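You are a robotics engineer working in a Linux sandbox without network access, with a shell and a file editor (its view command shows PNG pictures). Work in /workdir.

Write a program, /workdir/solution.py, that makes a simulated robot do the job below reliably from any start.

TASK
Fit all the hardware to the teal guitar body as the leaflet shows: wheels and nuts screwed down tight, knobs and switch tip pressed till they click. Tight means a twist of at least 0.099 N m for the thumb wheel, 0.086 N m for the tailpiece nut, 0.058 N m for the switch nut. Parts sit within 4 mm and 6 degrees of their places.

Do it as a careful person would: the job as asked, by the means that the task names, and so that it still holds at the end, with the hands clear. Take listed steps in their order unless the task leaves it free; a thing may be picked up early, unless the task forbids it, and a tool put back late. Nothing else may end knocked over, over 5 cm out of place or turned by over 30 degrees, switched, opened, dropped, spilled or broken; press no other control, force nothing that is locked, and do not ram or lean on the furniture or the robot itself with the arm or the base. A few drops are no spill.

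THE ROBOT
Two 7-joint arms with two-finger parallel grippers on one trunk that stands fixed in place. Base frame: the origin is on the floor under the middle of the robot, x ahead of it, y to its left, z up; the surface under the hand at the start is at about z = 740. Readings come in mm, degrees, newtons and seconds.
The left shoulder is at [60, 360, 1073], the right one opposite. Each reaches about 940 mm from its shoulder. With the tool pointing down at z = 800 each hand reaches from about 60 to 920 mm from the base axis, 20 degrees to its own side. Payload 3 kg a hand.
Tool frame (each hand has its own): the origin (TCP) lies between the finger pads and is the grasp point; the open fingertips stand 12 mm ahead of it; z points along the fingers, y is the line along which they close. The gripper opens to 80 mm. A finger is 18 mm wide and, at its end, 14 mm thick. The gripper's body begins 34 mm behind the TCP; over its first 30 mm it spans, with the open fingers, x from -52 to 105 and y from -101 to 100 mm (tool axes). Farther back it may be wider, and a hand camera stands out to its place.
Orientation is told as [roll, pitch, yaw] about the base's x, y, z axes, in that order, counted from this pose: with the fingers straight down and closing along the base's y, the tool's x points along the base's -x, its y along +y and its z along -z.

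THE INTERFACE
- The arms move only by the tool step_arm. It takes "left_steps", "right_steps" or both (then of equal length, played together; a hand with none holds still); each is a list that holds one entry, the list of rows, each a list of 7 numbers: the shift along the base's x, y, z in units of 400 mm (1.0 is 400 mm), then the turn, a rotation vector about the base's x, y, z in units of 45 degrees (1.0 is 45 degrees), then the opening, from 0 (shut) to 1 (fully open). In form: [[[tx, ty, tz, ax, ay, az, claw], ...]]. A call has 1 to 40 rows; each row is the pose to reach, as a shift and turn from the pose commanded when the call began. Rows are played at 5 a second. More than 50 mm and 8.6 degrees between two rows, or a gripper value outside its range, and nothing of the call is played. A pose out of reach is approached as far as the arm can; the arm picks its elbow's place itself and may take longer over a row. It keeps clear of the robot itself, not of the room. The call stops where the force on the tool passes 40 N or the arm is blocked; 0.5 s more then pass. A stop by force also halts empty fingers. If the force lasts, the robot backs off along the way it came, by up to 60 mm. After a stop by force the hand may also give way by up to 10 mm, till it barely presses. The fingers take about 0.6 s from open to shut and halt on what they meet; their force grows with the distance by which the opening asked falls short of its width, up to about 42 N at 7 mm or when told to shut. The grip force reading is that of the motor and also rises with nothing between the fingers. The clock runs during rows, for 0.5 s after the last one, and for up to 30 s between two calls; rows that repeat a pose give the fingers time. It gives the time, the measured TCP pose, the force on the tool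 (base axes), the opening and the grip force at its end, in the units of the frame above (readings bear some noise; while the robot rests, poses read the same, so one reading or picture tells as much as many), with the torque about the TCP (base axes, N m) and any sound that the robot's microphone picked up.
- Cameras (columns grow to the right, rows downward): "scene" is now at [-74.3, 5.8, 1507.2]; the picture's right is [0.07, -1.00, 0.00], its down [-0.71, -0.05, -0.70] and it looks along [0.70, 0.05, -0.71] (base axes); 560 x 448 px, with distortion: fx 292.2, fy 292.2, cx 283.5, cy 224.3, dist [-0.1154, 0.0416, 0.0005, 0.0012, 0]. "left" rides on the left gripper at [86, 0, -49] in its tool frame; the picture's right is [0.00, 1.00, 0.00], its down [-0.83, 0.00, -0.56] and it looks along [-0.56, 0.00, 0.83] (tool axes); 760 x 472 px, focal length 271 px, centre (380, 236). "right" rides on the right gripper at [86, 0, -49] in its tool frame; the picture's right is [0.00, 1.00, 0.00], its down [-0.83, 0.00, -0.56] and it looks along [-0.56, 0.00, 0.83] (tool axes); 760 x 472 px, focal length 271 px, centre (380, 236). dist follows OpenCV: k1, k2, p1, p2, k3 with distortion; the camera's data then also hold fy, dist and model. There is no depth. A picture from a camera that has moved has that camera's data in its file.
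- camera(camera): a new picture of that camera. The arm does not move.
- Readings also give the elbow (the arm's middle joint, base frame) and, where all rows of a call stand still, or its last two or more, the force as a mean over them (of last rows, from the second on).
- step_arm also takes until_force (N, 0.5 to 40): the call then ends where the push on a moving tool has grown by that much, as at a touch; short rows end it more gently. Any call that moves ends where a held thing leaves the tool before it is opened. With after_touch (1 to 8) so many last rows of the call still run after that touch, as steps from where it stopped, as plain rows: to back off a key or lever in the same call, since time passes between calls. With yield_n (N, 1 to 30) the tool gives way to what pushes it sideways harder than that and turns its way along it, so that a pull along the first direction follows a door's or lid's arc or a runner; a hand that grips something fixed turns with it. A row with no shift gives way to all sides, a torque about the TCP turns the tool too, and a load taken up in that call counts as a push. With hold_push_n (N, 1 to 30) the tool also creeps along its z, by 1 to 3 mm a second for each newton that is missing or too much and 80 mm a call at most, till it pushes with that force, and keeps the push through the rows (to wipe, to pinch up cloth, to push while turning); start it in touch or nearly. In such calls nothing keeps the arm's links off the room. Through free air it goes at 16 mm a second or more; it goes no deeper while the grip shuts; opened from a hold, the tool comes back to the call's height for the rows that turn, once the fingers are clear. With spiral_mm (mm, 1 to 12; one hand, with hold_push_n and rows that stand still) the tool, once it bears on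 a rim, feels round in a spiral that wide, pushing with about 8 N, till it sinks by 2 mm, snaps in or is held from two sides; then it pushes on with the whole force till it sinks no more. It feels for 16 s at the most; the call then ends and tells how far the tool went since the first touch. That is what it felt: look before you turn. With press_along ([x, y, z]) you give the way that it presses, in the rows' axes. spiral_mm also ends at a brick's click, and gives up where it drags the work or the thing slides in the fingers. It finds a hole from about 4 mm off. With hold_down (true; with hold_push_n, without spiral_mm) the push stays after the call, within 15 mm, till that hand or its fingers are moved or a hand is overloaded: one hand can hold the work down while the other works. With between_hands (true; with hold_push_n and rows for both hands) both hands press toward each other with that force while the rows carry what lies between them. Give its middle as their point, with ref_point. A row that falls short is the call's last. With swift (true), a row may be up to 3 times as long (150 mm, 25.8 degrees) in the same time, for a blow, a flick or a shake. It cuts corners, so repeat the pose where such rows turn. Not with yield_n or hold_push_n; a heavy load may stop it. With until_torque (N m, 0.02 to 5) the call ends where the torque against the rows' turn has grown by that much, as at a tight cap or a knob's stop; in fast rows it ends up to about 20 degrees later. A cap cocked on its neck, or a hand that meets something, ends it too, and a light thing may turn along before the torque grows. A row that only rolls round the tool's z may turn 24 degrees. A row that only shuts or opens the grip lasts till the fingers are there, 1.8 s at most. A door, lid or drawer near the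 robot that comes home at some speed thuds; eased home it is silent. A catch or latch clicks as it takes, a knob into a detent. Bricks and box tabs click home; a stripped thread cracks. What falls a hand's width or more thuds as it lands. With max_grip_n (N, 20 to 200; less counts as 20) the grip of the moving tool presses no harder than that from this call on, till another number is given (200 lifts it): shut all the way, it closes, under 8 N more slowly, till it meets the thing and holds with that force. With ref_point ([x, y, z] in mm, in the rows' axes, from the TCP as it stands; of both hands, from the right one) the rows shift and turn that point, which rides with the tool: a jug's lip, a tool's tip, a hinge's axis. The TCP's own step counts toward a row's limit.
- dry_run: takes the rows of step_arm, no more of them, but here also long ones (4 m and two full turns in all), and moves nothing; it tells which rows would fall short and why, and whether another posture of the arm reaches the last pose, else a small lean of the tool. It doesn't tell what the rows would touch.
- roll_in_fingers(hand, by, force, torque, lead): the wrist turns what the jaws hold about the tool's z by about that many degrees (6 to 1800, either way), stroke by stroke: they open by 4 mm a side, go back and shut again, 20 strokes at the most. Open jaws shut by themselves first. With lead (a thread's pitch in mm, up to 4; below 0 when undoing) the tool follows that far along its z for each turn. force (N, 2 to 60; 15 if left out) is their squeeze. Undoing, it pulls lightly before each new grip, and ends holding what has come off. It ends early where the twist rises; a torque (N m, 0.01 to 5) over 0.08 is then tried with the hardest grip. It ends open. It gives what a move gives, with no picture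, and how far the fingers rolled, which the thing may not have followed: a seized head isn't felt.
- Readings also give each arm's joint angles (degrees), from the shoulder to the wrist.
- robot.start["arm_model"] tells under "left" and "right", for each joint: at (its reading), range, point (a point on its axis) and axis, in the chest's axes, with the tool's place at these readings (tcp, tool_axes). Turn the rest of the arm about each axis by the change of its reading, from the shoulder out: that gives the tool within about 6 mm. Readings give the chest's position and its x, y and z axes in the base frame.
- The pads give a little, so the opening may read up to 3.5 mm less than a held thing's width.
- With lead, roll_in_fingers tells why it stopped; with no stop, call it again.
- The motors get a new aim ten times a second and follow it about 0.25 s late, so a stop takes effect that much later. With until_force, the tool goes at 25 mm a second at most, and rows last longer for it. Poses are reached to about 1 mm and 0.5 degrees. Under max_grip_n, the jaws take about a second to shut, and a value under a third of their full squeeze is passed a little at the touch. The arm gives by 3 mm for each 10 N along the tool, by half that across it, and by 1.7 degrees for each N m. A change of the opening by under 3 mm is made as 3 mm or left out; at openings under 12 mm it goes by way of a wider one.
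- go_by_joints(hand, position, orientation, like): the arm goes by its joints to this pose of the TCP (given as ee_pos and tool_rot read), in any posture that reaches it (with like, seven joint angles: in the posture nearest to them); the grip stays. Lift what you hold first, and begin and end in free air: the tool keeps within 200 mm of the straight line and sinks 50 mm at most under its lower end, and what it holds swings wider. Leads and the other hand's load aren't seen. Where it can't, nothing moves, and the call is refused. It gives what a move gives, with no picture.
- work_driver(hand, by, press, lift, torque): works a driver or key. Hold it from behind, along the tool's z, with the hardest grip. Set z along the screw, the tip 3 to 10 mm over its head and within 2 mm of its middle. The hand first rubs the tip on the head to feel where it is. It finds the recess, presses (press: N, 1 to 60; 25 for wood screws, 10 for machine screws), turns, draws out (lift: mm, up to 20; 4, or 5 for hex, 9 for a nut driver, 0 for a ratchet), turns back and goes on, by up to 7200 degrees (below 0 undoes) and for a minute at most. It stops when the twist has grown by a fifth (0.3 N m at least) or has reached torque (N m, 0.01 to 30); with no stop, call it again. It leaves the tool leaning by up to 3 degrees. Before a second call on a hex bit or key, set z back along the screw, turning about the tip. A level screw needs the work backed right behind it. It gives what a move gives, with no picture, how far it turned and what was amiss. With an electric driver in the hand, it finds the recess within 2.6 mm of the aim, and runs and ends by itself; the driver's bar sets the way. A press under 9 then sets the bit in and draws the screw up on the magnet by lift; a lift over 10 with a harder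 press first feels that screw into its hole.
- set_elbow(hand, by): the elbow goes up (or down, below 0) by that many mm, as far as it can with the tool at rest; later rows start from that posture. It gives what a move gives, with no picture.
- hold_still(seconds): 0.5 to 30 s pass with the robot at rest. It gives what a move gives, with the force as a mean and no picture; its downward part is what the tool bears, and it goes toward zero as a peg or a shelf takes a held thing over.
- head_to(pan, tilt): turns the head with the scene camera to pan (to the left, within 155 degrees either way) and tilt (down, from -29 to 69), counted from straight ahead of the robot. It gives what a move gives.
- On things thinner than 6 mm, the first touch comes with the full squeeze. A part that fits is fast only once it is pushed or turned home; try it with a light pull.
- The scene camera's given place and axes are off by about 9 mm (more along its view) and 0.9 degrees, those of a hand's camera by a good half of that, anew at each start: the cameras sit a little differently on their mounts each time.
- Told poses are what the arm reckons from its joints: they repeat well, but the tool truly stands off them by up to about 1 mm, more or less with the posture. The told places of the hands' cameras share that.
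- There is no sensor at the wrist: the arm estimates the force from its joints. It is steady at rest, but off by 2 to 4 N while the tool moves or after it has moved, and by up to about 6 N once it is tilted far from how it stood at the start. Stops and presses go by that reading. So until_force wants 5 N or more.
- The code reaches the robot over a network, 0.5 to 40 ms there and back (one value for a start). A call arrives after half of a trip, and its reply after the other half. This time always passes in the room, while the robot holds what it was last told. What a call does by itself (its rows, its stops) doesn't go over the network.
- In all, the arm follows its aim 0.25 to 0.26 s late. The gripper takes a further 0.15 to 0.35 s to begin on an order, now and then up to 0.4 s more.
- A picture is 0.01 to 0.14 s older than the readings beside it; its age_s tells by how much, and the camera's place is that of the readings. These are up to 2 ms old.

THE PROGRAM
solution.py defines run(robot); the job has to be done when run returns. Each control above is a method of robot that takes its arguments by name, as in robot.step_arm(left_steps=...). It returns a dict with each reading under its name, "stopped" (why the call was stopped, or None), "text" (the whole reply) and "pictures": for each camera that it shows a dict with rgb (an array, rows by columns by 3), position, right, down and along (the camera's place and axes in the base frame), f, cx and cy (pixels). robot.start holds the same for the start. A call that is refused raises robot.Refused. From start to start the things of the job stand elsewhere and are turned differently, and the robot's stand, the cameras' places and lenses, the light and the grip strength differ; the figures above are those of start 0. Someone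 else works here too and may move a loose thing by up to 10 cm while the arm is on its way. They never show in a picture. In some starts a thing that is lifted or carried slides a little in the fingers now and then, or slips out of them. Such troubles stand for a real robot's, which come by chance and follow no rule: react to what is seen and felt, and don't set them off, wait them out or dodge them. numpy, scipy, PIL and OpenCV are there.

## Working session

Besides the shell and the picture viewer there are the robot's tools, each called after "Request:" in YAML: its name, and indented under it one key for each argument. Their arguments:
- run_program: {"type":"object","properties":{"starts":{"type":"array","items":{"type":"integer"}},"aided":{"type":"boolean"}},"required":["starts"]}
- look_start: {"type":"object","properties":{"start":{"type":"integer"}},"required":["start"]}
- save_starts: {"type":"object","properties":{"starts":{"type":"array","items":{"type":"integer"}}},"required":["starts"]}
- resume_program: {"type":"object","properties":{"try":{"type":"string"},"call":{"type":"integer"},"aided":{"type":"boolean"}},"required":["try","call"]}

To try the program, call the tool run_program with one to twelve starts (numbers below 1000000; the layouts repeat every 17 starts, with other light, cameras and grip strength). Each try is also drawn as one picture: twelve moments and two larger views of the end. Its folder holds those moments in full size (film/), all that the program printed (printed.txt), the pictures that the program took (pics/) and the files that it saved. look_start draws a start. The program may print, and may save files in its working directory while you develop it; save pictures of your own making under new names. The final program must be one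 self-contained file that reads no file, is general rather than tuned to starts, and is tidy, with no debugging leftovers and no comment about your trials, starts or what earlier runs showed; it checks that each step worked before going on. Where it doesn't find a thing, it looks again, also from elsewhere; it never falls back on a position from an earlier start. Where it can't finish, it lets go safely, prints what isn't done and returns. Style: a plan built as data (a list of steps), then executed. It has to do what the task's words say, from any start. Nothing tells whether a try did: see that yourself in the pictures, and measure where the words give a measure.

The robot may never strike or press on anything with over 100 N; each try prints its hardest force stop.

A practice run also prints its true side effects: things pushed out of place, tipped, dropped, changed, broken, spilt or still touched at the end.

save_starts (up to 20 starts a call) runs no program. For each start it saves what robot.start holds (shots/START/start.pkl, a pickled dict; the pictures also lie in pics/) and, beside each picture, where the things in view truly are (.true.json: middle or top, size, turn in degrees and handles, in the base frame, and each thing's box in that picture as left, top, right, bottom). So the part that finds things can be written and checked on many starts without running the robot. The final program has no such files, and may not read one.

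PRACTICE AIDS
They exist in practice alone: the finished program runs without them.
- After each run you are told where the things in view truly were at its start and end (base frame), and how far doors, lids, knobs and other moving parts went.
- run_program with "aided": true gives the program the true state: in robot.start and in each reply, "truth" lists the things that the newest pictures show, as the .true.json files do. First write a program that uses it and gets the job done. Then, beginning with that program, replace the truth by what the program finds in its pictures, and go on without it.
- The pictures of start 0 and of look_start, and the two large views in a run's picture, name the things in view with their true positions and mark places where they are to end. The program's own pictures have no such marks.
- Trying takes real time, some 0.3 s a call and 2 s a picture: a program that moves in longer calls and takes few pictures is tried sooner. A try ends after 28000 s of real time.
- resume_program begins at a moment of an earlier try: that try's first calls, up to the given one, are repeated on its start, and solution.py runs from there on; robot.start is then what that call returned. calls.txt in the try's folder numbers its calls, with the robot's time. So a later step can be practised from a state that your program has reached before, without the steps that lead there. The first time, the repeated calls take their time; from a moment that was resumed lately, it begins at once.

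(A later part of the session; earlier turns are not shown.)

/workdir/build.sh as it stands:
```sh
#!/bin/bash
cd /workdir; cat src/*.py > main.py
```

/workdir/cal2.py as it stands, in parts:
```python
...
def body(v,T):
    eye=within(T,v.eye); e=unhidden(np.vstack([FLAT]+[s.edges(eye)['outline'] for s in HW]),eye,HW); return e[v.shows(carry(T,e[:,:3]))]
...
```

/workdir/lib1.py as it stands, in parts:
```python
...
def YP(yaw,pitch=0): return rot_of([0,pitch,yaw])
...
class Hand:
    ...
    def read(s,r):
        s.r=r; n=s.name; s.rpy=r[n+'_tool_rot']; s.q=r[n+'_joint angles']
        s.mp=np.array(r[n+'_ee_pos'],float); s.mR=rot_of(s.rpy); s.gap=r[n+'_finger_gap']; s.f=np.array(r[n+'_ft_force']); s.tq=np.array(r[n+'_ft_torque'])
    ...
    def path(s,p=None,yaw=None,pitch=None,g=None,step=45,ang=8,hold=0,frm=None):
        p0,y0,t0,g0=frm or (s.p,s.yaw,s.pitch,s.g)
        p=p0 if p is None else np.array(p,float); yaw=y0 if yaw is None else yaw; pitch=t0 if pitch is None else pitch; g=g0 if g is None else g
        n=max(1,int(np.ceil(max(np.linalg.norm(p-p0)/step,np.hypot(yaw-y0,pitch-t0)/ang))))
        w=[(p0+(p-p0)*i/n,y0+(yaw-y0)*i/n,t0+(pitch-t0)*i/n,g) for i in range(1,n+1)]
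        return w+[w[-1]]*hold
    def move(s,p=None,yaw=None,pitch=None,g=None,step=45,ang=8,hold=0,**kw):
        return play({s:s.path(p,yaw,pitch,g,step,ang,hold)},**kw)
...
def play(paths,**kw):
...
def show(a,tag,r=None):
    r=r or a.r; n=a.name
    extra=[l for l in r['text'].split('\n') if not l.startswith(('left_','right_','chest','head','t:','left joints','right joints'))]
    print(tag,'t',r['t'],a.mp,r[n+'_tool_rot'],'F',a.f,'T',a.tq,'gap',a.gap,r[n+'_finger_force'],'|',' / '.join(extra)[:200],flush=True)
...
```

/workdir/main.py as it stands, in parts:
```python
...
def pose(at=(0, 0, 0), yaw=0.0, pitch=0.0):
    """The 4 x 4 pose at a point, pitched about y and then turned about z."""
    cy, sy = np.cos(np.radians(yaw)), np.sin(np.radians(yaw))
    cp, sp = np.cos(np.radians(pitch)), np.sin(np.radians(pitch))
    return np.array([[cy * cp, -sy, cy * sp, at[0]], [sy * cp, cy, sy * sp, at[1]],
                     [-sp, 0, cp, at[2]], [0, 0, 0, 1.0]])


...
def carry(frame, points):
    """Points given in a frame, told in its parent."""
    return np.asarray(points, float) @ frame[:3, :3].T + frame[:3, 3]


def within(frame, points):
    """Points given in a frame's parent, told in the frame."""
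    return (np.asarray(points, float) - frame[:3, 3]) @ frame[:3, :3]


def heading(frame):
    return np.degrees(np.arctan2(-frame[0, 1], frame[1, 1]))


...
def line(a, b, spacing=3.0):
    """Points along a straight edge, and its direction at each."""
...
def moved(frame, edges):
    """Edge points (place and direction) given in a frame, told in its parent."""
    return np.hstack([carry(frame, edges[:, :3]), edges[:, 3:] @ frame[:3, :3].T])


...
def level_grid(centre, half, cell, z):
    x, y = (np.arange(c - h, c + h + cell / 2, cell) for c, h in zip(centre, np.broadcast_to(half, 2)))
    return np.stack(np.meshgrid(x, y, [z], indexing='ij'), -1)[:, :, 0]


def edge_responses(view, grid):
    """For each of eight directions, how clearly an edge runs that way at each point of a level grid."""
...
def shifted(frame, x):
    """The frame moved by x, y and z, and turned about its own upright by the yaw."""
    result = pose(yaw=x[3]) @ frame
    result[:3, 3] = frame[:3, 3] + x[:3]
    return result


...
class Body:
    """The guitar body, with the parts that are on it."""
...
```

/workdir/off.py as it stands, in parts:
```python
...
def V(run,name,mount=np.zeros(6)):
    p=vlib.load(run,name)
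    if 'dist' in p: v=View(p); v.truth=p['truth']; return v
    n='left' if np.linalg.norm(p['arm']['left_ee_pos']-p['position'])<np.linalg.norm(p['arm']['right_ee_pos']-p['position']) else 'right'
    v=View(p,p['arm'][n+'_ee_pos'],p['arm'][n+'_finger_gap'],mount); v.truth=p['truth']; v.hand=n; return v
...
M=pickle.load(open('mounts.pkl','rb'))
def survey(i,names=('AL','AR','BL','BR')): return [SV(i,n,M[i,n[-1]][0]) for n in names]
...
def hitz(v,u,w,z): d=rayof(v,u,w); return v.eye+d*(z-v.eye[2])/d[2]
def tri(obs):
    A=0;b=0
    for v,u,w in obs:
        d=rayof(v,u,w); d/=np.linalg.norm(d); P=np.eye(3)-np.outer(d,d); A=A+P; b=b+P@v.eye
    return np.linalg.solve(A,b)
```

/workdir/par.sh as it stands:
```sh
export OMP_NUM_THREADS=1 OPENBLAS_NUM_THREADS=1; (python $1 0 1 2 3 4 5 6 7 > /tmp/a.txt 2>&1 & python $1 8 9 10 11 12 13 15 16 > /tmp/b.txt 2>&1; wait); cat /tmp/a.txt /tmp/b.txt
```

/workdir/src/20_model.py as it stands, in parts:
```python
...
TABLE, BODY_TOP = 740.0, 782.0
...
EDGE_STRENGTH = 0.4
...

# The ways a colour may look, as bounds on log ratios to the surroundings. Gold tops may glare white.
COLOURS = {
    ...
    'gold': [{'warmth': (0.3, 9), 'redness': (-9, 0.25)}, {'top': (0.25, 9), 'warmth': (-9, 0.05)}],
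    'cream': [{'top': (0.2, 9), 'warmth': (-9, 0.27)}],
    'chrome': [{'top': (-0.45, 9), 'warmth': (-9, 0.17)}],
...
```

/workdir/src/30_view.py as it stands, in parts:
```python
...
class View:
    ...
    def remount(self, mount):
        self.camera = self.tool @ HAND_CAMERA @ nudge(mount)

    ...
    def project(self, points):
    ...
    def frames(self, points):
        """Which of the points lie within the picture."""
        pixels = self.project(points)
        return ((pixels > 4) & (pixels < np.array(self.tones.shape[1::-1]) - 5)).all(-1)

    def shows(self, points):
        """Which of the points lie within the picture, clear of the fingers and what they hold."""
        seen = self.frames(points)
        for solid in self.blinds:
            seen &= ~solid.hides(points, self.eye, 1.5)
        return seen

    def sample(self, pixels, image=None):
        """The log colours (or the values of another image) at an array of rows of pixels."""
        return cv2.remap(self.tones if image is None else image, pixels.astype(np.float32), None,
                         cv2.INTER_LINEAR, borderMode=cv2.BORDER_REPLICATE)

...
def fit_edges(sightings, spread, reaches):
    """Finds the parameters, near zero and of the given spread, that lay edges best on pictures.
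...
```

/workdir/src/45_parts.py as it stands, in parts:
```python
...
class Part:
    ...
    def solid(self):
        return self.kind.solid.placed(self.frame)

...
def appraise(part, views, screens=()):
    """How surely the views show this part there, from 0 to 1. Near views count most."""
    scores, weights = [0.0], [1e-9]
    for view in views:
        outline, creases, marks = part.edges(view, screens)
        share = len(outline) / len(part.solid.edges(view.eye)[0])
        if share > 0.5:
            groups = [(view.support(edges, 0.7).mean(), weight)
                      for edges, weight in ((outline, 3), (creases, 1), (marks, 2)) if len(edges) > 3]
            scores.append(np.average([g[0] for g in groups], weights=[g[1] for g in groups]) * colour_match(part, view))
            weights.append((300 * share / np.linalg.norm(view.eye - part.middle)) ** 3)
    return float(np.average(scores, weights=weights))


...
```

View /workdir/v/a.png

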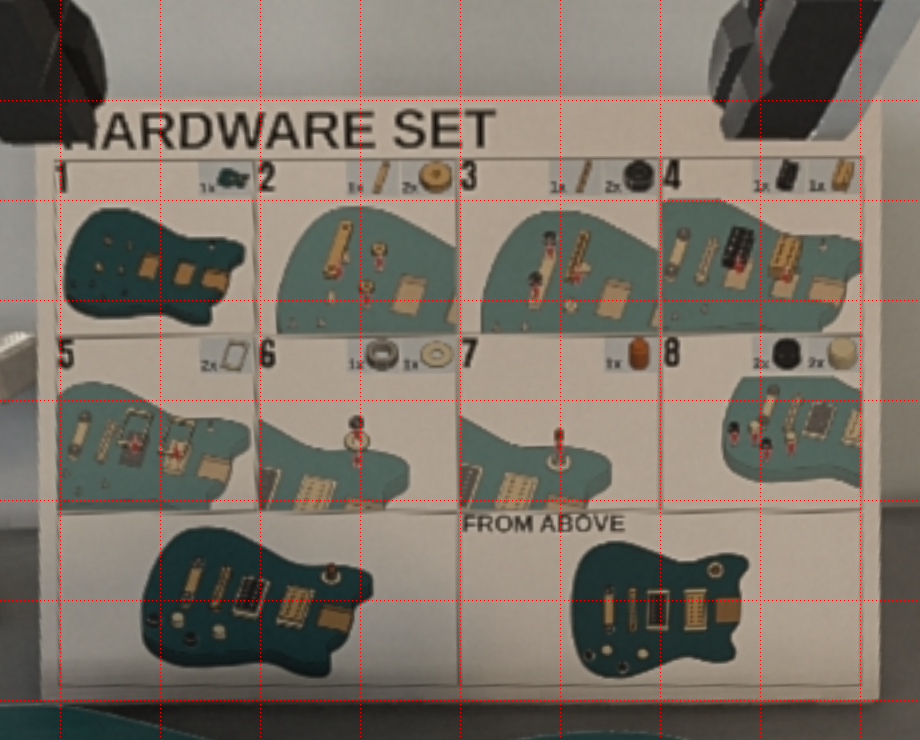

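View /workdir/v/b.png

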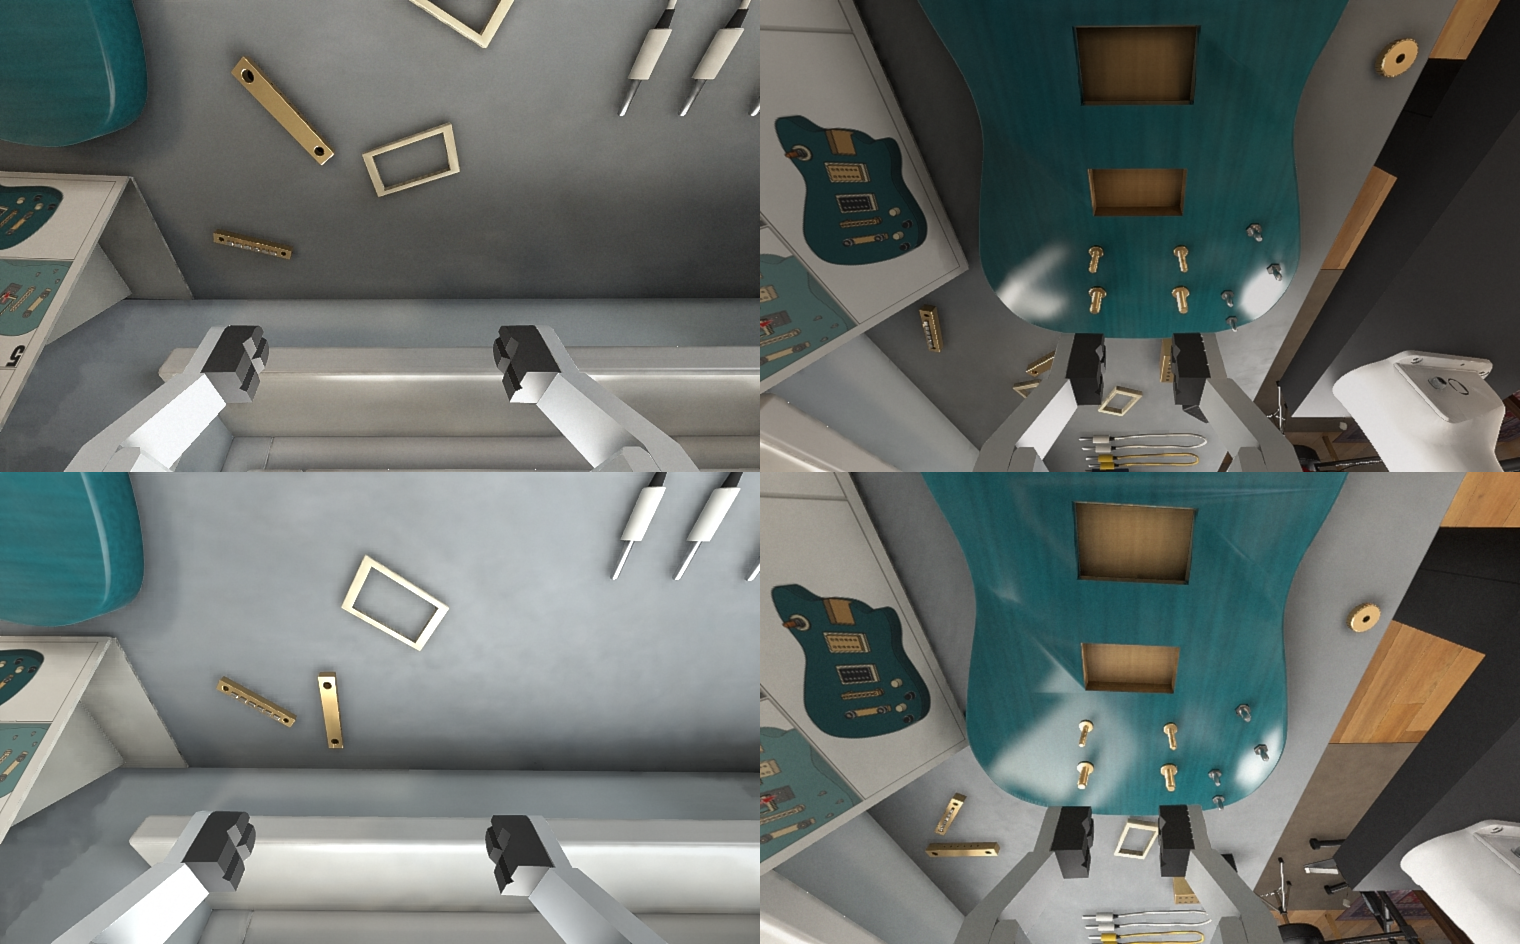

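```bash
cd /workdir; cat > src/47_room.py <<'E'
def find_table_front(views, body):
    """The x of the table's front edge: the last long, straight edge before the body. None if unseen."""
    grid = level_grid((body.frame[0, 3] - 270, body.frame[1, 3]), (150, 560), 1.5, TABLE)
    beside = np.abs(grid[0, :, 1] - body.frame[1, 3]) > 230
    along_y = np.max([edge_responses(view, grid)[4] for view in views], axis=0)[:, beside].mean(1)
    rows = np.flatnonzero(along_y > 0.7)
    return grid[rows[-1], 0, 0] - 2 if len(rows) else None


def find_leaflet(views, wall, body):
    """The frame of the leaflet that leans before the wall, and the share of its edges found."""
    places = level_grid((wall - 210, body.frame[1, 3]), (70, 280), 4, TABLE).reshape(-1, 1, 3)
    edges, trials = LEAFLET_EDGES[::3], []
    for yaw in range(-8, 9, 2):
        turned, score = moved(pose(yaw=yaw), edges), 0
        for view in views:
            pixels = view.project(places + turned[:, :3])
            u, v = np.moveaxis(view.project(places + turned[:, :3] + turned[:, 3:]) - pixels, 2, 0)
            uu, uv, vv = np.moveaxis(view.sample(pixels, view.structure), 2, 0)
            along = np.abs(uu * u * u + 2 * uv * u * v + vv * v * v) / (u * u + v * v + 1e-9)
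            response = np.clip((np.sqrt(np.abs(uu + vv - along)) - 1.3 * np.sqrt(along)) / EDGE_STRENGTH * 2, 0, 1)
            score = score + np.where(view.frames(places + turned[:, :3]), response, 0.2).mean(1)
        trials.append((score.max(), yaw, places[score.argmax(), 0]))
    _, yaw, place = max(trials, key=lambda trial: trial[0])
    guess = pose(place, yaw)

    def sightings(x):
        for view in views:
            edges = LEAFLET_EDGES[view.shows(carry(shifted(guess, x), LEAFLET_EDGES[:, :3]))]
            yield view, edges, lambda x: shifted(guess, x)
    x = fit_edges(sightings, (5, 5, 0.5, 2), (4, 3, 2, 2))
    support = np.concatenate([view.support(moved(place(x), edges)) for view, edges, place in sightings(x)])
    return shifted(guess, x), support.sum() / max(len(support), 150)


E
python - <<'E'
s=open('/workdir/src/20_model.py').read()
s=s.replace('''# The ways a colour''','''# The leaflet's frame lies on the table under the middle of its lower edge. It leans back by 30 degrees.
LEAFLET_FACE = pose((0, 0, 6), pitch=30)
LEAFLET_EDGES = moved(LEAFLET_FACE, np.vstack(
    [line((0, -202, z), (0, 202, z), 12) for z in (0, 96, 183, 271, 297)]
    + [line((0, y, z), (0, y, 271), 8) for y, z in ((-210, 0), (-101, 96), (0, 8), (101, 96), (210, 0))]))

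# The ways a colour''').replace("'cream': [{'top': (0.2, 9)","'cream': [{'top': (0.12, 9)")
open('/workdir/src/20_model.py','w').write(s)
s=open('/workdir/src/45_parts.py').read()
s=s.replace("view.support(edges, 0.7).mean()","view.support(edges, 0.7 if part.solid.round else 1.2).mean()")
open('/workdir/src/45_parts.py','w').write(s)
E
./build.sh; cat > t7.py <<'E'
from off import *
import sys
for i in map(int,sys.argv[1:]):
    t0=time.time(); b=Body(M[i,'R'][1]); Vs=survey(i); f=find_table_front(Vs[:2],b)
    if f is None: print(i,'no front'); f=b.frame[0,3]-205
    L,sh=find_leaflet(Vs+survey(i,('C0R','C0L')),f+600,b)
    g=level_grid((f+620,b.frame[1,3]+350),(80,120),1,TABLE); r=edge_responses(Vs[2],g)[4].mean(1); pk=[int(g[k,0,0]-f) for k in range(1,len(r)-1) if r[k]>0.3 and r[k]>=r[k-1] and r[k]>r[k+1]]
    print(i,'front',round(f),'body',(b.frame[:2,3]-[f,0]).round(),'leaf',(L[:2,3]-[f,b.frame[1,3]]).round(),round(heading(L),1),round(sh,2),'back',pk,'switch-leaf',within(L,carry(b.frame,(125,86,0)))[0].round(),round(time.time()-t0))
if sys.argv[1]=='0':
    L0=V('004_start2','leaf0'); L0.remount(M[2,L0.hand[0].upper()][0]); B=survey(2)[2]
    print('sill',tri([(L0,521,266),(B,160,376)]),tri([(L0,534,244),(B,172,348)]),hitz(B,400,299,740),hitz(B,193,298,742),hitz(B,130,297,742))
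E
bash par.sh t7.py
cat lib1.py > solution.py; cat >> solution.py <<'E'
def run(robot):
    R=Hand(robot,'right'); L=Hand(robot,'left')
    play({L:L.path([330,560,1000],0,0),R:R.path([420,-400,900],0,0)})
    def dry(p,yaw,pitch):
        W=[(np.array(p,float)+[0,0,70],yaw,pitch,1),(np.array(p,float),yaw,pitch,1)]
        if abs(yaw)>100: W=[(R.p,yaw/2,0,1)]+W
        r=robot.dry_run(right_steps=[[[float(x) for x in np.r_[(p-R.p)/400,Rot.from_matrix(YP(y,t)@R.R.T).as_rotvec(degrees=True)/45,g]] for p,y,t,g in W]])
        print(p,yaw,pitch,[k for k in r if k!='text'],r['text'][:400].replace('\n',' / '))
    for p in ([352,-336,753],[293,-360,753],[270,-100,753]):
        for yaw in (-90,0,90,180): dry(p,yaw,0)
    for t in (0,20,-20): dry([293,-360,753],180,t)
    for t in (25,30,35,40,45): dry([933,-360,753],180,t)
    R.move([352,-336,850],0,0,0.5); show(R,'a'); print(R.q); R.move([352,-336,770],hold=1); print(R.r['text'])
E
```

```text
0 front 451 body [168.  77.] leaf [ 396. -109.] 1.5 0.76 back [577, 595, 605] switch-leaf -307.0 11
1 front 452 body [202.  79.] leaf [396. -45.] -0.2 0.86 back [581, 595, 605] switch-leaf -103.0 12
2 front 252 body [208. -10.] leaf [ 385. -102.] -2.2 0.79 back [595, 606] switch-leaf -91.0 12
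3 front 300 body [197. -15.] leaf [381. -43.] 4.2 0.79 back [581, 598, 607] switch-leaf -106.0 12
4 front 302 body [194.  10.] leaf [ 386. -169.] -1.5 0.8 back [594, 606] switch-leaf -94.0 12
5 front 252 body [210. -58.] leaf [389. -52.] -0.2 0.84 back [597, 605] switch-leaf -89.0 12
6 front 252 body [227. -58.] leaf [ 396. -102.] -0.1 0.82 back [595, 603] switch-leaf -85.0 12
7 front 352 body [215. -13.] leaf [379.  -8.] -0.2 0.78 back [584, 594, 605] switch-leaf -78.0 12
sill [812.36 140.55 878.14] [788.79 152.57 854.63] [845.61 394.19 740.  ] [839.68  89.77 742.  ] [837.08  -1.52 742.  ]
8 front 253 body [188. -22.] leaf [ 369. -131.] 0.4 0.79 back [581, 597, 607] switch-leaf -100.0 12
9 front 353 body [198.  12.] leaf [389. -92.] 2.0 0.86 back [594, 606] switch-leaf -96.0 13
10 front 351 body [209. -12.] leaf [387. -93.] -0.1 0.86 back [585, 598, 608] switch-leaf -92.0 12
11 front 453 body [214.  87.] leaf [395. -97.] -0.1 0.86 back [581, 591, 603] switch-leaf -96.0 12
12 front 351 body [224.   2.] leaf [ 399. -106.] 0.1 0.84 back [566, 596, 605] switch-leaf -96.0 11
13 front 252 body [198. -64.] leaf [ 377. -109.] -2.3 0.87 back [597, 607] switch-leaf -89.0 12
15 front 403 body [216. -60.] leaf [ 390. -111.] -1.9 0.86 back [593, 607, 661] switch-leaf -89.0 12
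16 front 302 body [215. -84.] leaf [385. -72.] -1.3 0.78 back [564, 596, 604] switch-leaf -83.0 12
```

Request:
run_program:
  starts: [3]

```text
start 3: the program ran to its end; ended at 7 s after 23 calls; force stops 0; side effects: none; picture: runs/013_start3/film.png
truly, at the start (base frame, mm): guitar body middle [497.0, -20.0, 775.0], turned -91.0 degrees; gold pickup middle [421.0, 232.0, 755.0], turned -155.0 degrees; pickup ring middle [523.0, 453.0, 744.0], turned -2.0 degrees; black pickup middle [343.0, 373.0, 755.0], turned 61.0 degrees; pickup ring middle [470.0, 352.0, 744.0], turned -74.0 degrees; guitar bridge middle [687.0, 244.0, 747.0], turned -68.0 degrees; tailpiece middle [671.0, 340.0, 746.0], turned 52.0 degrees; switch ring middle [430.0, -417.0, 759.0], turned -81.0 degrees; thumb wheel middle [725.0, -464.0, 744.0], turned 95.0 degrees; tailpiece nut middle [559.0, -434.0, 745.0], turned -154.0 degrees; thumb wheel middle [352.0, -336.0, 744.0], turned -75.0 degrees; tailpiece nut middle [603.0, -379.0, 745.0], turned -18.0 degrees; cream knob middle [416.0, -268.0, 748.0], turned -99.0 degrees; cream knob middle [362.0, -401.0, 748.0], turned -24.0 degrees; black knob middle [525.0, -297.0, 748.0], turned 83.0 degrees; black knob middle [712.0, -347.0, 748.0], turned -19.0 degrees
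truly, at the end (base frame, mm): guitar body middle [497.0, -20.0, 775.0], turned -91.0 degrees; gold pickup middle [421.0, 232.0, 755.0], turned -155.0 degrees; pickup ring middle [523.0, 453.0, 744.0], turned -2.0 degrees; black pickup middle [343.0, 373.0, 755.0], turned 61.0 degrees; pickup ring middle [470.0, 352.0, 744.0], turned -74.0 degrees; guitar bridge middle [687.0, 244.0, 747.0], turned -68.0 degrees; tailpiece middle [671.0, 340.0, 746.0], turned 52.0 degrees; switch ring middle [430.0, -417.0, 759.0], turned -81.0 degrees; thumb wheel middle [725.0, -464.0, 744.0], turned 95.0 degrees; tailpiece nut middle [559.0, -434.0, 745.0], turned -154.0 degrees; thumb wheel middle [352.0, -336.0, 744.0], turned -75.0 degrees; tailpiece nut middle [603.0, -379.0, 745.0], turned -18.0 degrees; cream knob middle [416.0, -268.0, 748.0], turned -99.0 degrees; cream knob middle [362.0, -401.0, 748.0], turned -24.0 degrees; black knob middle [525.0, -297.0, 748.0], turned 83.0 degrees; black knob middle [712.0, -347.0, 748.0], turned -19.0 degrees
topped', 'every row is in reach', 'pictures'] every row is in reach
[270, -100, 753] 0 0 ['stopped', 'every row is in reach', 'pictures'] every row is in reach
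[270, -100, 753] 90 0 ['stopped', 'every row is in reach', 'pictures'] every row is in reach
[270, -100, 753] 180 0 ['stopped', 'every row is in reach', 'pictures'] every row is in reach
[293, -360, 753] 180 0 ['stopped', 'right hand would fall short', 'pictures'] right hand would fall short: row 2, 3 (row 2: joint 4, 7 at its end (1 is at the shoulder); short by 34.0 mm and 19.0 degrees; another posture of the arm reaches the last pose)
[293, -360, 753] 180 20 ['stopped', 'right hand would fall short', 'pictures'] right hand would fall short: row 2, 3 (row 2: joint 4 at its end (1 is at the shoulder); short by 69.0 mm and 42.0 degrees; another posture of the arm reaches the last pose)
[293, -360, 753] 180 -20 ['stopped', 'every row is in reach', 'pictures'] every row is in reach
[933, -360, 753] 180 25 ['stopped', 'right hand would fall short', 'pictures'] right hand would fall short: row 3 (row 3: the arm is stretched; short by 24.0 mm and 0.0 degrees; no clear posture reaches the last pose from here)
[933, -360, 753] 180 30 ['stopped', 'every row is in reach', 'pictures'] every row is in reach
[933, -360, 753] 180 35 ['stopped', 'every row is in reach', 'pictures'] every row is in reach
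[933, -360, 753] 180 40 ['stopped', 'every row is in reach', 'pictures'] every row is in reach
[933, -360, 753] 180 45 ['stopped', 'every row is in reach', 'pictures'] every row is in reach
a t 4.9 [ 351.6 -336.3  849.7] [0.2, 0.1, -0.1] F [ 0.6 -1.7  1.6] T [0.31 0.1  0.08] gap 39.9 0.0 | 
[-33.2, -16.1, 49.4, 173.4, 36.5, 21.1, -19.5]
t: 7.2
left_ee_pos: [329.8, 559.8, 1000.2]
left_tool_rot: [0.0, 0.0, -0.1]
left_ft_force: [-0.1, -1.0, 1.1]
left_ft_torque: [-0.05, -0.15, 0.09]
left_finger_gap: 79.9
left_finger_force: 0.1
left_joint angles: [-7.7, -37.5, -30.3, 160.9, -22.1, 54.7, -19.4]
left_elbow: [-79.9, 383.1, 1367.1]
right_ee_pos: [352.1, -336.0, 770.2]
right_tool_rot: [0.2, 0.0, 0.1]
right_ft_force: [0.9, 0.5, -0.3]
right_ft_torque: [-0.02, 0.13, -0.03]
right_finger_gap: 39.9
right_finger_force: 0.1
right_joint angles: [-85.1, -40.0, 115.4, 162.2, 93.0, 35.7, -57.0]
right_elbow: [114.9, -124.1, 1292.0]
right joints allow a turn about the tool's z of: [170.0, -150.0]
chest position: [-0.1, 0.0, 1073.1]
chest axes: [[1.0, 0.0, 0.0001], [0.0, 1.0, 0.0001], [-0.0001, -0.0001, 1.0]]
head pan, tilt: [-0.8, 49.4]
```

```bash
cd /workdir; ls; cat build.sh; wc -l src/*; cat src/00_head.py src/10_geometry.py src/20_model.py
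```

```text
build.sh
cal1.pkl
cal1.py
cal2.pkl
cal2.py
cal3.pkl
cal3.py
cal4.py
ex1.py
ex2.py
ex3.py
ex4.py
ex5.py
ex6.py
fitg.py
geo.py
gfit.pkl
lib0.py
lib1.py
main.py
mounts.pkl
off.py
par.sh
pics
runs
sheet.py
shots
solution.py
src
start0
t1.py
t2.py
t3.py
t4.py
t5.py
t6.py
t7.py
v
vlib.py
#!/bin/bash
cd /workdir; cat src/*.py > main.py
   15 src/00_head.py
  164 src/10_geometry.py
  104 src/20_model.py
  109 src/30_view.py
  127 src/40_find.py
  103 src/45_parts.py
   35 src/47_room.py
  657 total
"""Fits the hardware to the guitar body as the leaflet shows.

Lengths are in mm, angles in degrees, forces in N and twists in N m.
"""
import copy
import functools
import itertools
from dataclasses import dataclass, field, replace

import cv2
import numpy as np
from scipy import ndimage
from scipy.interpolate import CubicSpline
from scipy.spatial.transform import Rotation

# ---------------------------------------------------------------------------------------------
# Poses and solids
# ---------------------------------------------------------------------------------------------


def pose(at=(0, 0, 0), yaw=0.0, pitch=0.0):
    """The 4 x 4 pose at a point, pitched about y and then turned about z."""
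    cy, sy = np.cos(np.radians(yaw)), np.sin(np.radians(yaw))
    cp, sp = np.cos(np.radians(pitch)), np.sin(np.radians(pitch))
    return np.array([[cy * cp, -sy, cy * sp, at[0]], [sy * cp, cy, sy * sp, at[1]],
                     [-sp, 0, cp, at[2]], [0, 0, 0, 1.0]])


def nudge(step):
    """The pose of a shift and a rotation vector."""
    result = pose(step[:3])
    result[:3, :3] = Rotation.from_rotvec(step[3:6], degrees=True).as_matrix()
    return result


def tool_pose(at, yaw=0.0, pitch=0.0):
    """The tool's pose: fingers down, and with a positive pitch the camera's side raised."""
    return pose(at, yaw, pitch) @ np.diag([-1.0, 1.0, -1.0, 1.0])


def carry(frame, points):
    """Points given in a frame, told in its parent."""
    return np.asarray(points, float) @ frame[:3, :3].T + frame[:3, 3]


def within(frame, points):
    """Points given in a frame's parent, told in the frame."""
    return (np.asarray(points, float) - frame[:3, 3]) @ frame[:3, :3]


def heading(frame):
    return np.degrees(np.arctan2(-frame[0, 1], frame[1, 1]))


def wrap(angle, period=360.0):
    return (angle + period / 2) % period - period / 2


def apart(a, b):
    """The level distance between two poses."""
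    return float(np.linalg.norm(a[:2, 3] - b[:2, 3]))


def line(a, b, spacing=3.0):
    """Points along a straight edge, and its direction at each."""
    a, b = np.asarray(a, float), np.asarray(b, float)
    length = np.linalg.norm(b - a)
    count = max(2, round(length / spacing))
    share = (np.arange(count)[:, None] + 0.5) / count
    return np.hstack([a + (b - a) * share, np.tile((b - a) / length, (count, 1))])


def circle(x, y, z, radius):
    turn = np.linspace(0, 2 * np.pi, max(10, round(2.6 * radius)), endpoint=False)
    cos, sin = np.cos(turn), np.sin(turn)
    return np.c_[x + radius * cos, y + radius * sin, z + 0 * cos, -sin, cos, 0 * cos]


def rectangle(x, y, z, length, width, spacing=3.0):
    corners = [(x + a * length / 2, y + b * width / 2, z) for a, b in ((-1, -1), (1, -1), (1, 1), (-1, 1))]
    return np.vstack([line(corners[i - 1], corners[i], spacing) for i in range(4)])


def loop(corners, spacing=2.5):
    """Points evenly spread round a closed polygon, and its direction at each."""
    sides = np.roll(corners, -1, axis=0) - corners
    lengths = np.linalg.norm(sides, axis=1)
    starts = np.cumsum(lengths) - lengths
    stations = np.arange(spacing / 2, lengths.sum(), spacing)
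    side = np.searchsorted(starts, stations, side='right') - 1
    ways = sides[side] / lengths[side, None]
    return np.hstack([corners[side] + ways * (stations - starts[side])[:, None], ways])


def moved(frame, edges):
    """Edge points (place and direction) given in a frame, told in its parent."""
    return np.hstack([carry(frame, edges[:, :3]), edges[:, 3:] @ frame[:3, :3].T])


class Solid:
    """A box (length, width, height) or a drum (diameter, height) that stands on its frame.

    From the height `shoulder` up it narrows, by `inset` all round. Marks are edges on its two ends.
    """

    def __init__(self, size, frame=None, shoulder=0.0, inset=0.0, marks=(), marks_below=()):
        self.size, self.shoulder, self.inset = size, shoulder, inset
        self.marks, self.marks_below = marks, marks_below
        self.frame = np.eye(4) if frame is None else frame
        self.round, self.height = len(size) == 2, size[-1]
        self.half = np.array([size[0], size[-2], size[-1]]) / 2

    def placed(self, frame):
        result = copy.copy(self)
        result.frame = frame @ self.frame
        return result

    def rim(self, z, inset=0.0):
        x, y = self.half[:2] - inset
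        return circle(0, 0, z, x) if self.round else rectangle(0, 0, z, 2 * x, 2 * y)

    def corners(self):
        turn = np.linspace(0, 2 * np.pi, 32, endpoint=False)
        unit = np.c_[np.cos(turn), np.sin(turn)] if self.round else np.array([(1, 1), (1, -1), (-1, 1), (-1, -1)])
        return np.vstack([np.c_[unit * (self.half[:2] - inset), np.full(len(unit), z)]
                          for z, inset in ((0, 0), (self.shoulder, 0), (self.height, self.inset))])

    def edges(self, eye):
        """The edges seen from the eye: the outline, the creases within it and the marks."""
        eye = within(self.frame, eye)
        sight = (0, 0, self.half[2]) - eye
        sight /= np.linalg.norm(sight)
        corners = self.corners()
        flat = (corners - eye) / ((corners - eye) @ sight)[:, None] @ np.linalg.svd(sight[None])[2][1:].T
        hull = corners[cv2.convexHull(flat.astype(np.float32), returnPoints=False)[:, 0]]
        creases, marks = np.zeros((2, 0, 6))
        for z, inset, seen, extra in ((0, 0, eye[2] < 0, self.marks_below),
                                      (self.height, self.inset, eye[2] > self.height, self.marks)):
            if seen:
                rim = self.rim(z, inset)
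                creases = rim[rim[:, 4] * (eye[0] - rim[:, 0]) > rim[:, 3] * (eye[1] - rim[:, 1])]
                marks = np.vstack([marks, *extra])
        return [moved(self.frame, edges) for edges in (loop(hull), creases, marks)]

    def hides(self, points, eye, margin=-0.3):
        """Which of the points lie behind or within the solid, grown by the margin."""
        start = within(self.frame, points) - [0, 0, self.half[2]]
        way = within(self.frame, eye) - [0, 0, self.half[2]] - start
        way = np.where(np.abs(way) < 1e-9, 1e-9, way)
        half = self.half + margin
        ends = np.sort([(-half - start) / way, (half - start) / way], axis=0)
        enter, leave = np.maximum(ends[0].max(1), 0), np.minimum(ends[1].min(1), 1)
        hidden = enter < leave
        if self.round:
            nearest = np.clip(-(start * way)[:, :2].sum(1) / (way[:, :2] ** 2).sum(1), enter, leave)
            hidden &= np.linalg.norm((start + nearest[:, None] * way)[:, :2], axis=1) < half[0]
        return hidden

    def distance(self, points):
        """How far the points are from the solid; negative within it."""
        local = np.abs(within(self.frame, points) - [0, 0, self.half[2]])
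        if self.round:
            beyond = np.c_[np.hypot(local[:, 0], local[:, 1]), local[:, 2]] - self.half[1:]
        else:
            beyond = local - self.half
        return np.linalg.norm(np.maximum(beyond, 0), axis=1) + np.minimum(beyond.max(1), 0)


def span(x, y, z):
    """The box between the given bounds."""
    return Solid((abs(x[1] - x[0]), abs(y[1] - y[0]), abs(z[1] - z[0])), pose((np.mean(x), np.mean(y), min(z))))


def unhidden(edges, eye, solids, margin=-0.3):
    for solid in solids:
        edges = edges[~solid.hides(edges[:, :3], eye, margin)]
    return edges


# ---------------------------------------------------------------------------------------------
# The robot's hand, the body and the hardware
# ---------------------------------------------------------------------------------------------

TABLE, BODY_TOP = 740.0, 782.0
HAND_CAMERA = np.array([[0, -0.8273, -0.5618, 86], [1, 0, 0, 0], [0, -0.5618, 0.8273, -49], [0, 0, 0, 1]])
MOUNT_SPREAD = (3, 3, 3, 0.5, 0.5, 0.5)
EDGE_STRENGTH = 0.4


def finger_solids(gap):
    return [span((-9, 9), (side * (gap / 2 + inner), side * (gap / 2 + outer)), z) for side in (1, -1)
            for inner, outer, z in ((0, 14, (-6, 10)), (8, 22, (-16, -6)), (0, 26, (-40, -16)))]


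def pad_edges(gap):
    """The edges of the dark finger pads that the hand's camera sees, in the tool's frame."""
    lines = (((8.8, 9.35, 7), (8.8, 9.35, -4)), ((8.8, 2, 9.45), (8.8, 13, 9.45)),
             ((8.8, 1.5, -5.7), (8.8, 7.5, -5.7)), ((-8.8, 1.5, -5.7), (-8.8, 7, -5.7)),
             ((6, 8.1, -6), (-6, 8.1, -6)))
    return np.vstack([line(*[(x, side * (gap / 2 + y), z) for x, y, z in ends], spacing=1.5)
                      for side in (1, -1) for ends in lines])


# The body's frame lies on its top face, in the middle of the bridge cavity, with x toward the neck.
POSTS, STUDS, SWITCH = ((-55, 37), (-55, -37)), ((-107, 41), (-107, -41)), (125, 86)
INNER_SHAFTS, OUTER_SHAFTS = ((-33, -96), (-111, -88)), ((-76.6, -124.7), (-151, -100))
CONTOUR = np.array([
    (179.5, 28.5), (175.0, 50.0), (180.5, 73.2), (192.8, 87.8), (196.6, 98.7), (187.4, 114.2),
    (161.0, 119.0), (124.8, 118.7), (92.5, 109.8), (63.0, 103.3), (33.2, 108.9), (-6.7, 124.8),
    (-47.0, 139.1), (-87.0, 147.3), (-126.8, 140.4), (-155.5, 124.5), (-175.2, 90.4), (-184.9, 50.2),
    (-187.8, 0.0), (-184.8, -50.1), (-175.4, -90.4), (-156.2, -126.4), (-127.1, -143.2), (-87.0, -149.8),
    (-47.0, -141.2), (-7.2, -126.4), (32.9, -109.8), (63.0, -102.6), (92.6, -109.0), (129.0, -114.3),
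    (156.8, -109.7), (170.3, -94.1), (161.5, -73.8), (157.5, -58.0), (165.9, -42.7), (175.5, -27.7)])
RECESSES = np.vstack([rectangle(0, 0, 0, 40, 72), rectangle(82, 0, 0, 40, 72), line((125, -25, 0), (125, 25, 0)),
                      line((125, 27, 0), (170, 27, 0)), line((125, -27, 0), (170, -27, 0))])
FITTINGS = [Solid(size, pose((*at, 0))) for places, sizes in (
    (POSTS, ((12, 2.5), (5, 26))), (STUDS, ((16, 2.5), (8, 24))), ((SWITCH,), ((12, 11), (3.6, 28))),
    (INNER_SHAFTS + OUTER_SHAFTS, ((12, 2.5), (5.7, 14)))) for at in places for size in sizes]


def smooth_contour():
    run_length = np.r_[0, np.cumsum(np.linalg.norm(np.diff(CONTOUR, axis=0), axis=1))]
    spline, stations = CubicSpline(run_length, np.c_[CONTOUR, np.full(len(CONTOUR), -1.6)]), np.arange(0, run_length[-1], 7)
    return np.hstack([spline(stations), spline(stations, 1)])


OUTLINE = smooth_contour()


# The leaflet's frame lies on the table under the middle of its lower edge. It leans back by 30 degrees.
LEAFLET_FACE = pose((0, 0, 6), pitch=30)
LEAFLET_EDGES = moved(LEAFLET_FACE, np.vstack(
    [line((0, -202, z), (0, 202, z), 12) for z in (0, 96, 183, 271, 297)]
    + [line((0, y, z), (0, y, 271), 8) for y, z in ((-210, 0), (-101, 96), (0, 8), (101, 96), (210, 0))]))

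# The ways a colour may look, as bounds on log ratios to the surroundings. Gold tops may glare white.
COLOURS = {
    'black': [{'darkest': (-9, -0.45), 'warmth': (-9, 0.15)}],
    'gold': [{'warmth': (0.3, 9), 'redness': (-9, 0.25)}, {'top': (0.25, 9), 'warmth': (-9, 0.05)}],
    'cream': [{'top': (0.12, 9), 'warmth': (-9, 0.27)}],
    'chrome': [{'top': (-0.45, 9), 'warmth': (-9, 0.17)}],
    'orange': [{'redness': (0.38, 9)}]}


@dataclass(frozen=True, eq=False)
class Kind:
    """A kind of part. Its frame lies in the middle of its underside, with x along its length."""
    name: str
    solid: Solid
    colour: str
    count: int
    rest: np.ndarray = field(default_factory=pose)

    @property
    def turns(self):
        """The period of its yaw as it lies on the table, or 0 where the yaw doesn't matter."""
        return 360 if self.rest[2, 2] < 0.5 else 0 if self.solid.round else 180


def pierced(size, radius, places=((0, 0),), **shape):
    return Solid(size, marks=[circle(x, y, size[-1], radius) for x, y in places], **shape)


POLES = list(itertools.product(np.linspace(-25, 25, 6), (-9, 9)))
PICKUP = Solid((69.3, 37.3, 30), shoulder=29, inset=0.8)
KNOB = Solid((24.5, 16), shoulder=7, inset=1.1)
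TAILPIECE = Kind('tailpiece', pierced((103.7, 17.8, 11.8), 4.75, ((-41, 0), (41, 0))), 'gold', 1)
BRIDGE = Kind('bridge', pierced((91.7, 14, 9.5), 3.2, ((-37, 0), (37, 0))), 'gold', 1)
BLACK_PICKUP = Kind('black pickup', pierced((69.3, 37.3, 30), 2.4, POLES, shoulder=29, inset=0.8), 'black', 1)
GOLD_PICKUP = Kind('gold pickup', PICKUP, 'gold', 1)
PICKUP_RING = Kind('pickup ring', Solid((89.3, 49.3, 8), marks=[rectangle(0, 0, 8, 72, 40)]), 'cream', 2)
WHEEL = Kind('thumb wheel', pierced((21.6, 8), 2.8), 'gold', 2)
TAILPIECE_NUT = Kind('tailpiece nut', pierced((21.6, 10.7), 4.3), 'black', 2)
SWITCH_RING = Kind('switch ring', pierced((36, 2), 6.55), 'cream', 1, pose((0, 0, 18)))
SWITCH_NUT = Kind('switch nut', pierced((20, 8), 6.2), 'chrome', 1)
SWITCH_TIP = Kind('switch tip', Solid((12, 18), shoulder=14.5, inset=2, marks_below=[circle(0, 0, 0, 2.1)]),
                  'orange', 1, pose((-9, 0, 6), pitch=90))
CREAM_KNOB = Kind('cream knob', KNOB, 'cream', 2)
BLACK_KNOB = Kind('black knob', KNOB, 'black', 2)
KINDS = (TAILPIECE, BRIDGE, BLACK_PICKUP, GOLD_PICKUP, PICKUP_RING, WHEEL, TAILPIECE_NUT, SWITCH_RING,
         SWITCH_NUT, SWITCH_TIP, CREAM_KNOB, BLACK_KNOB)
```

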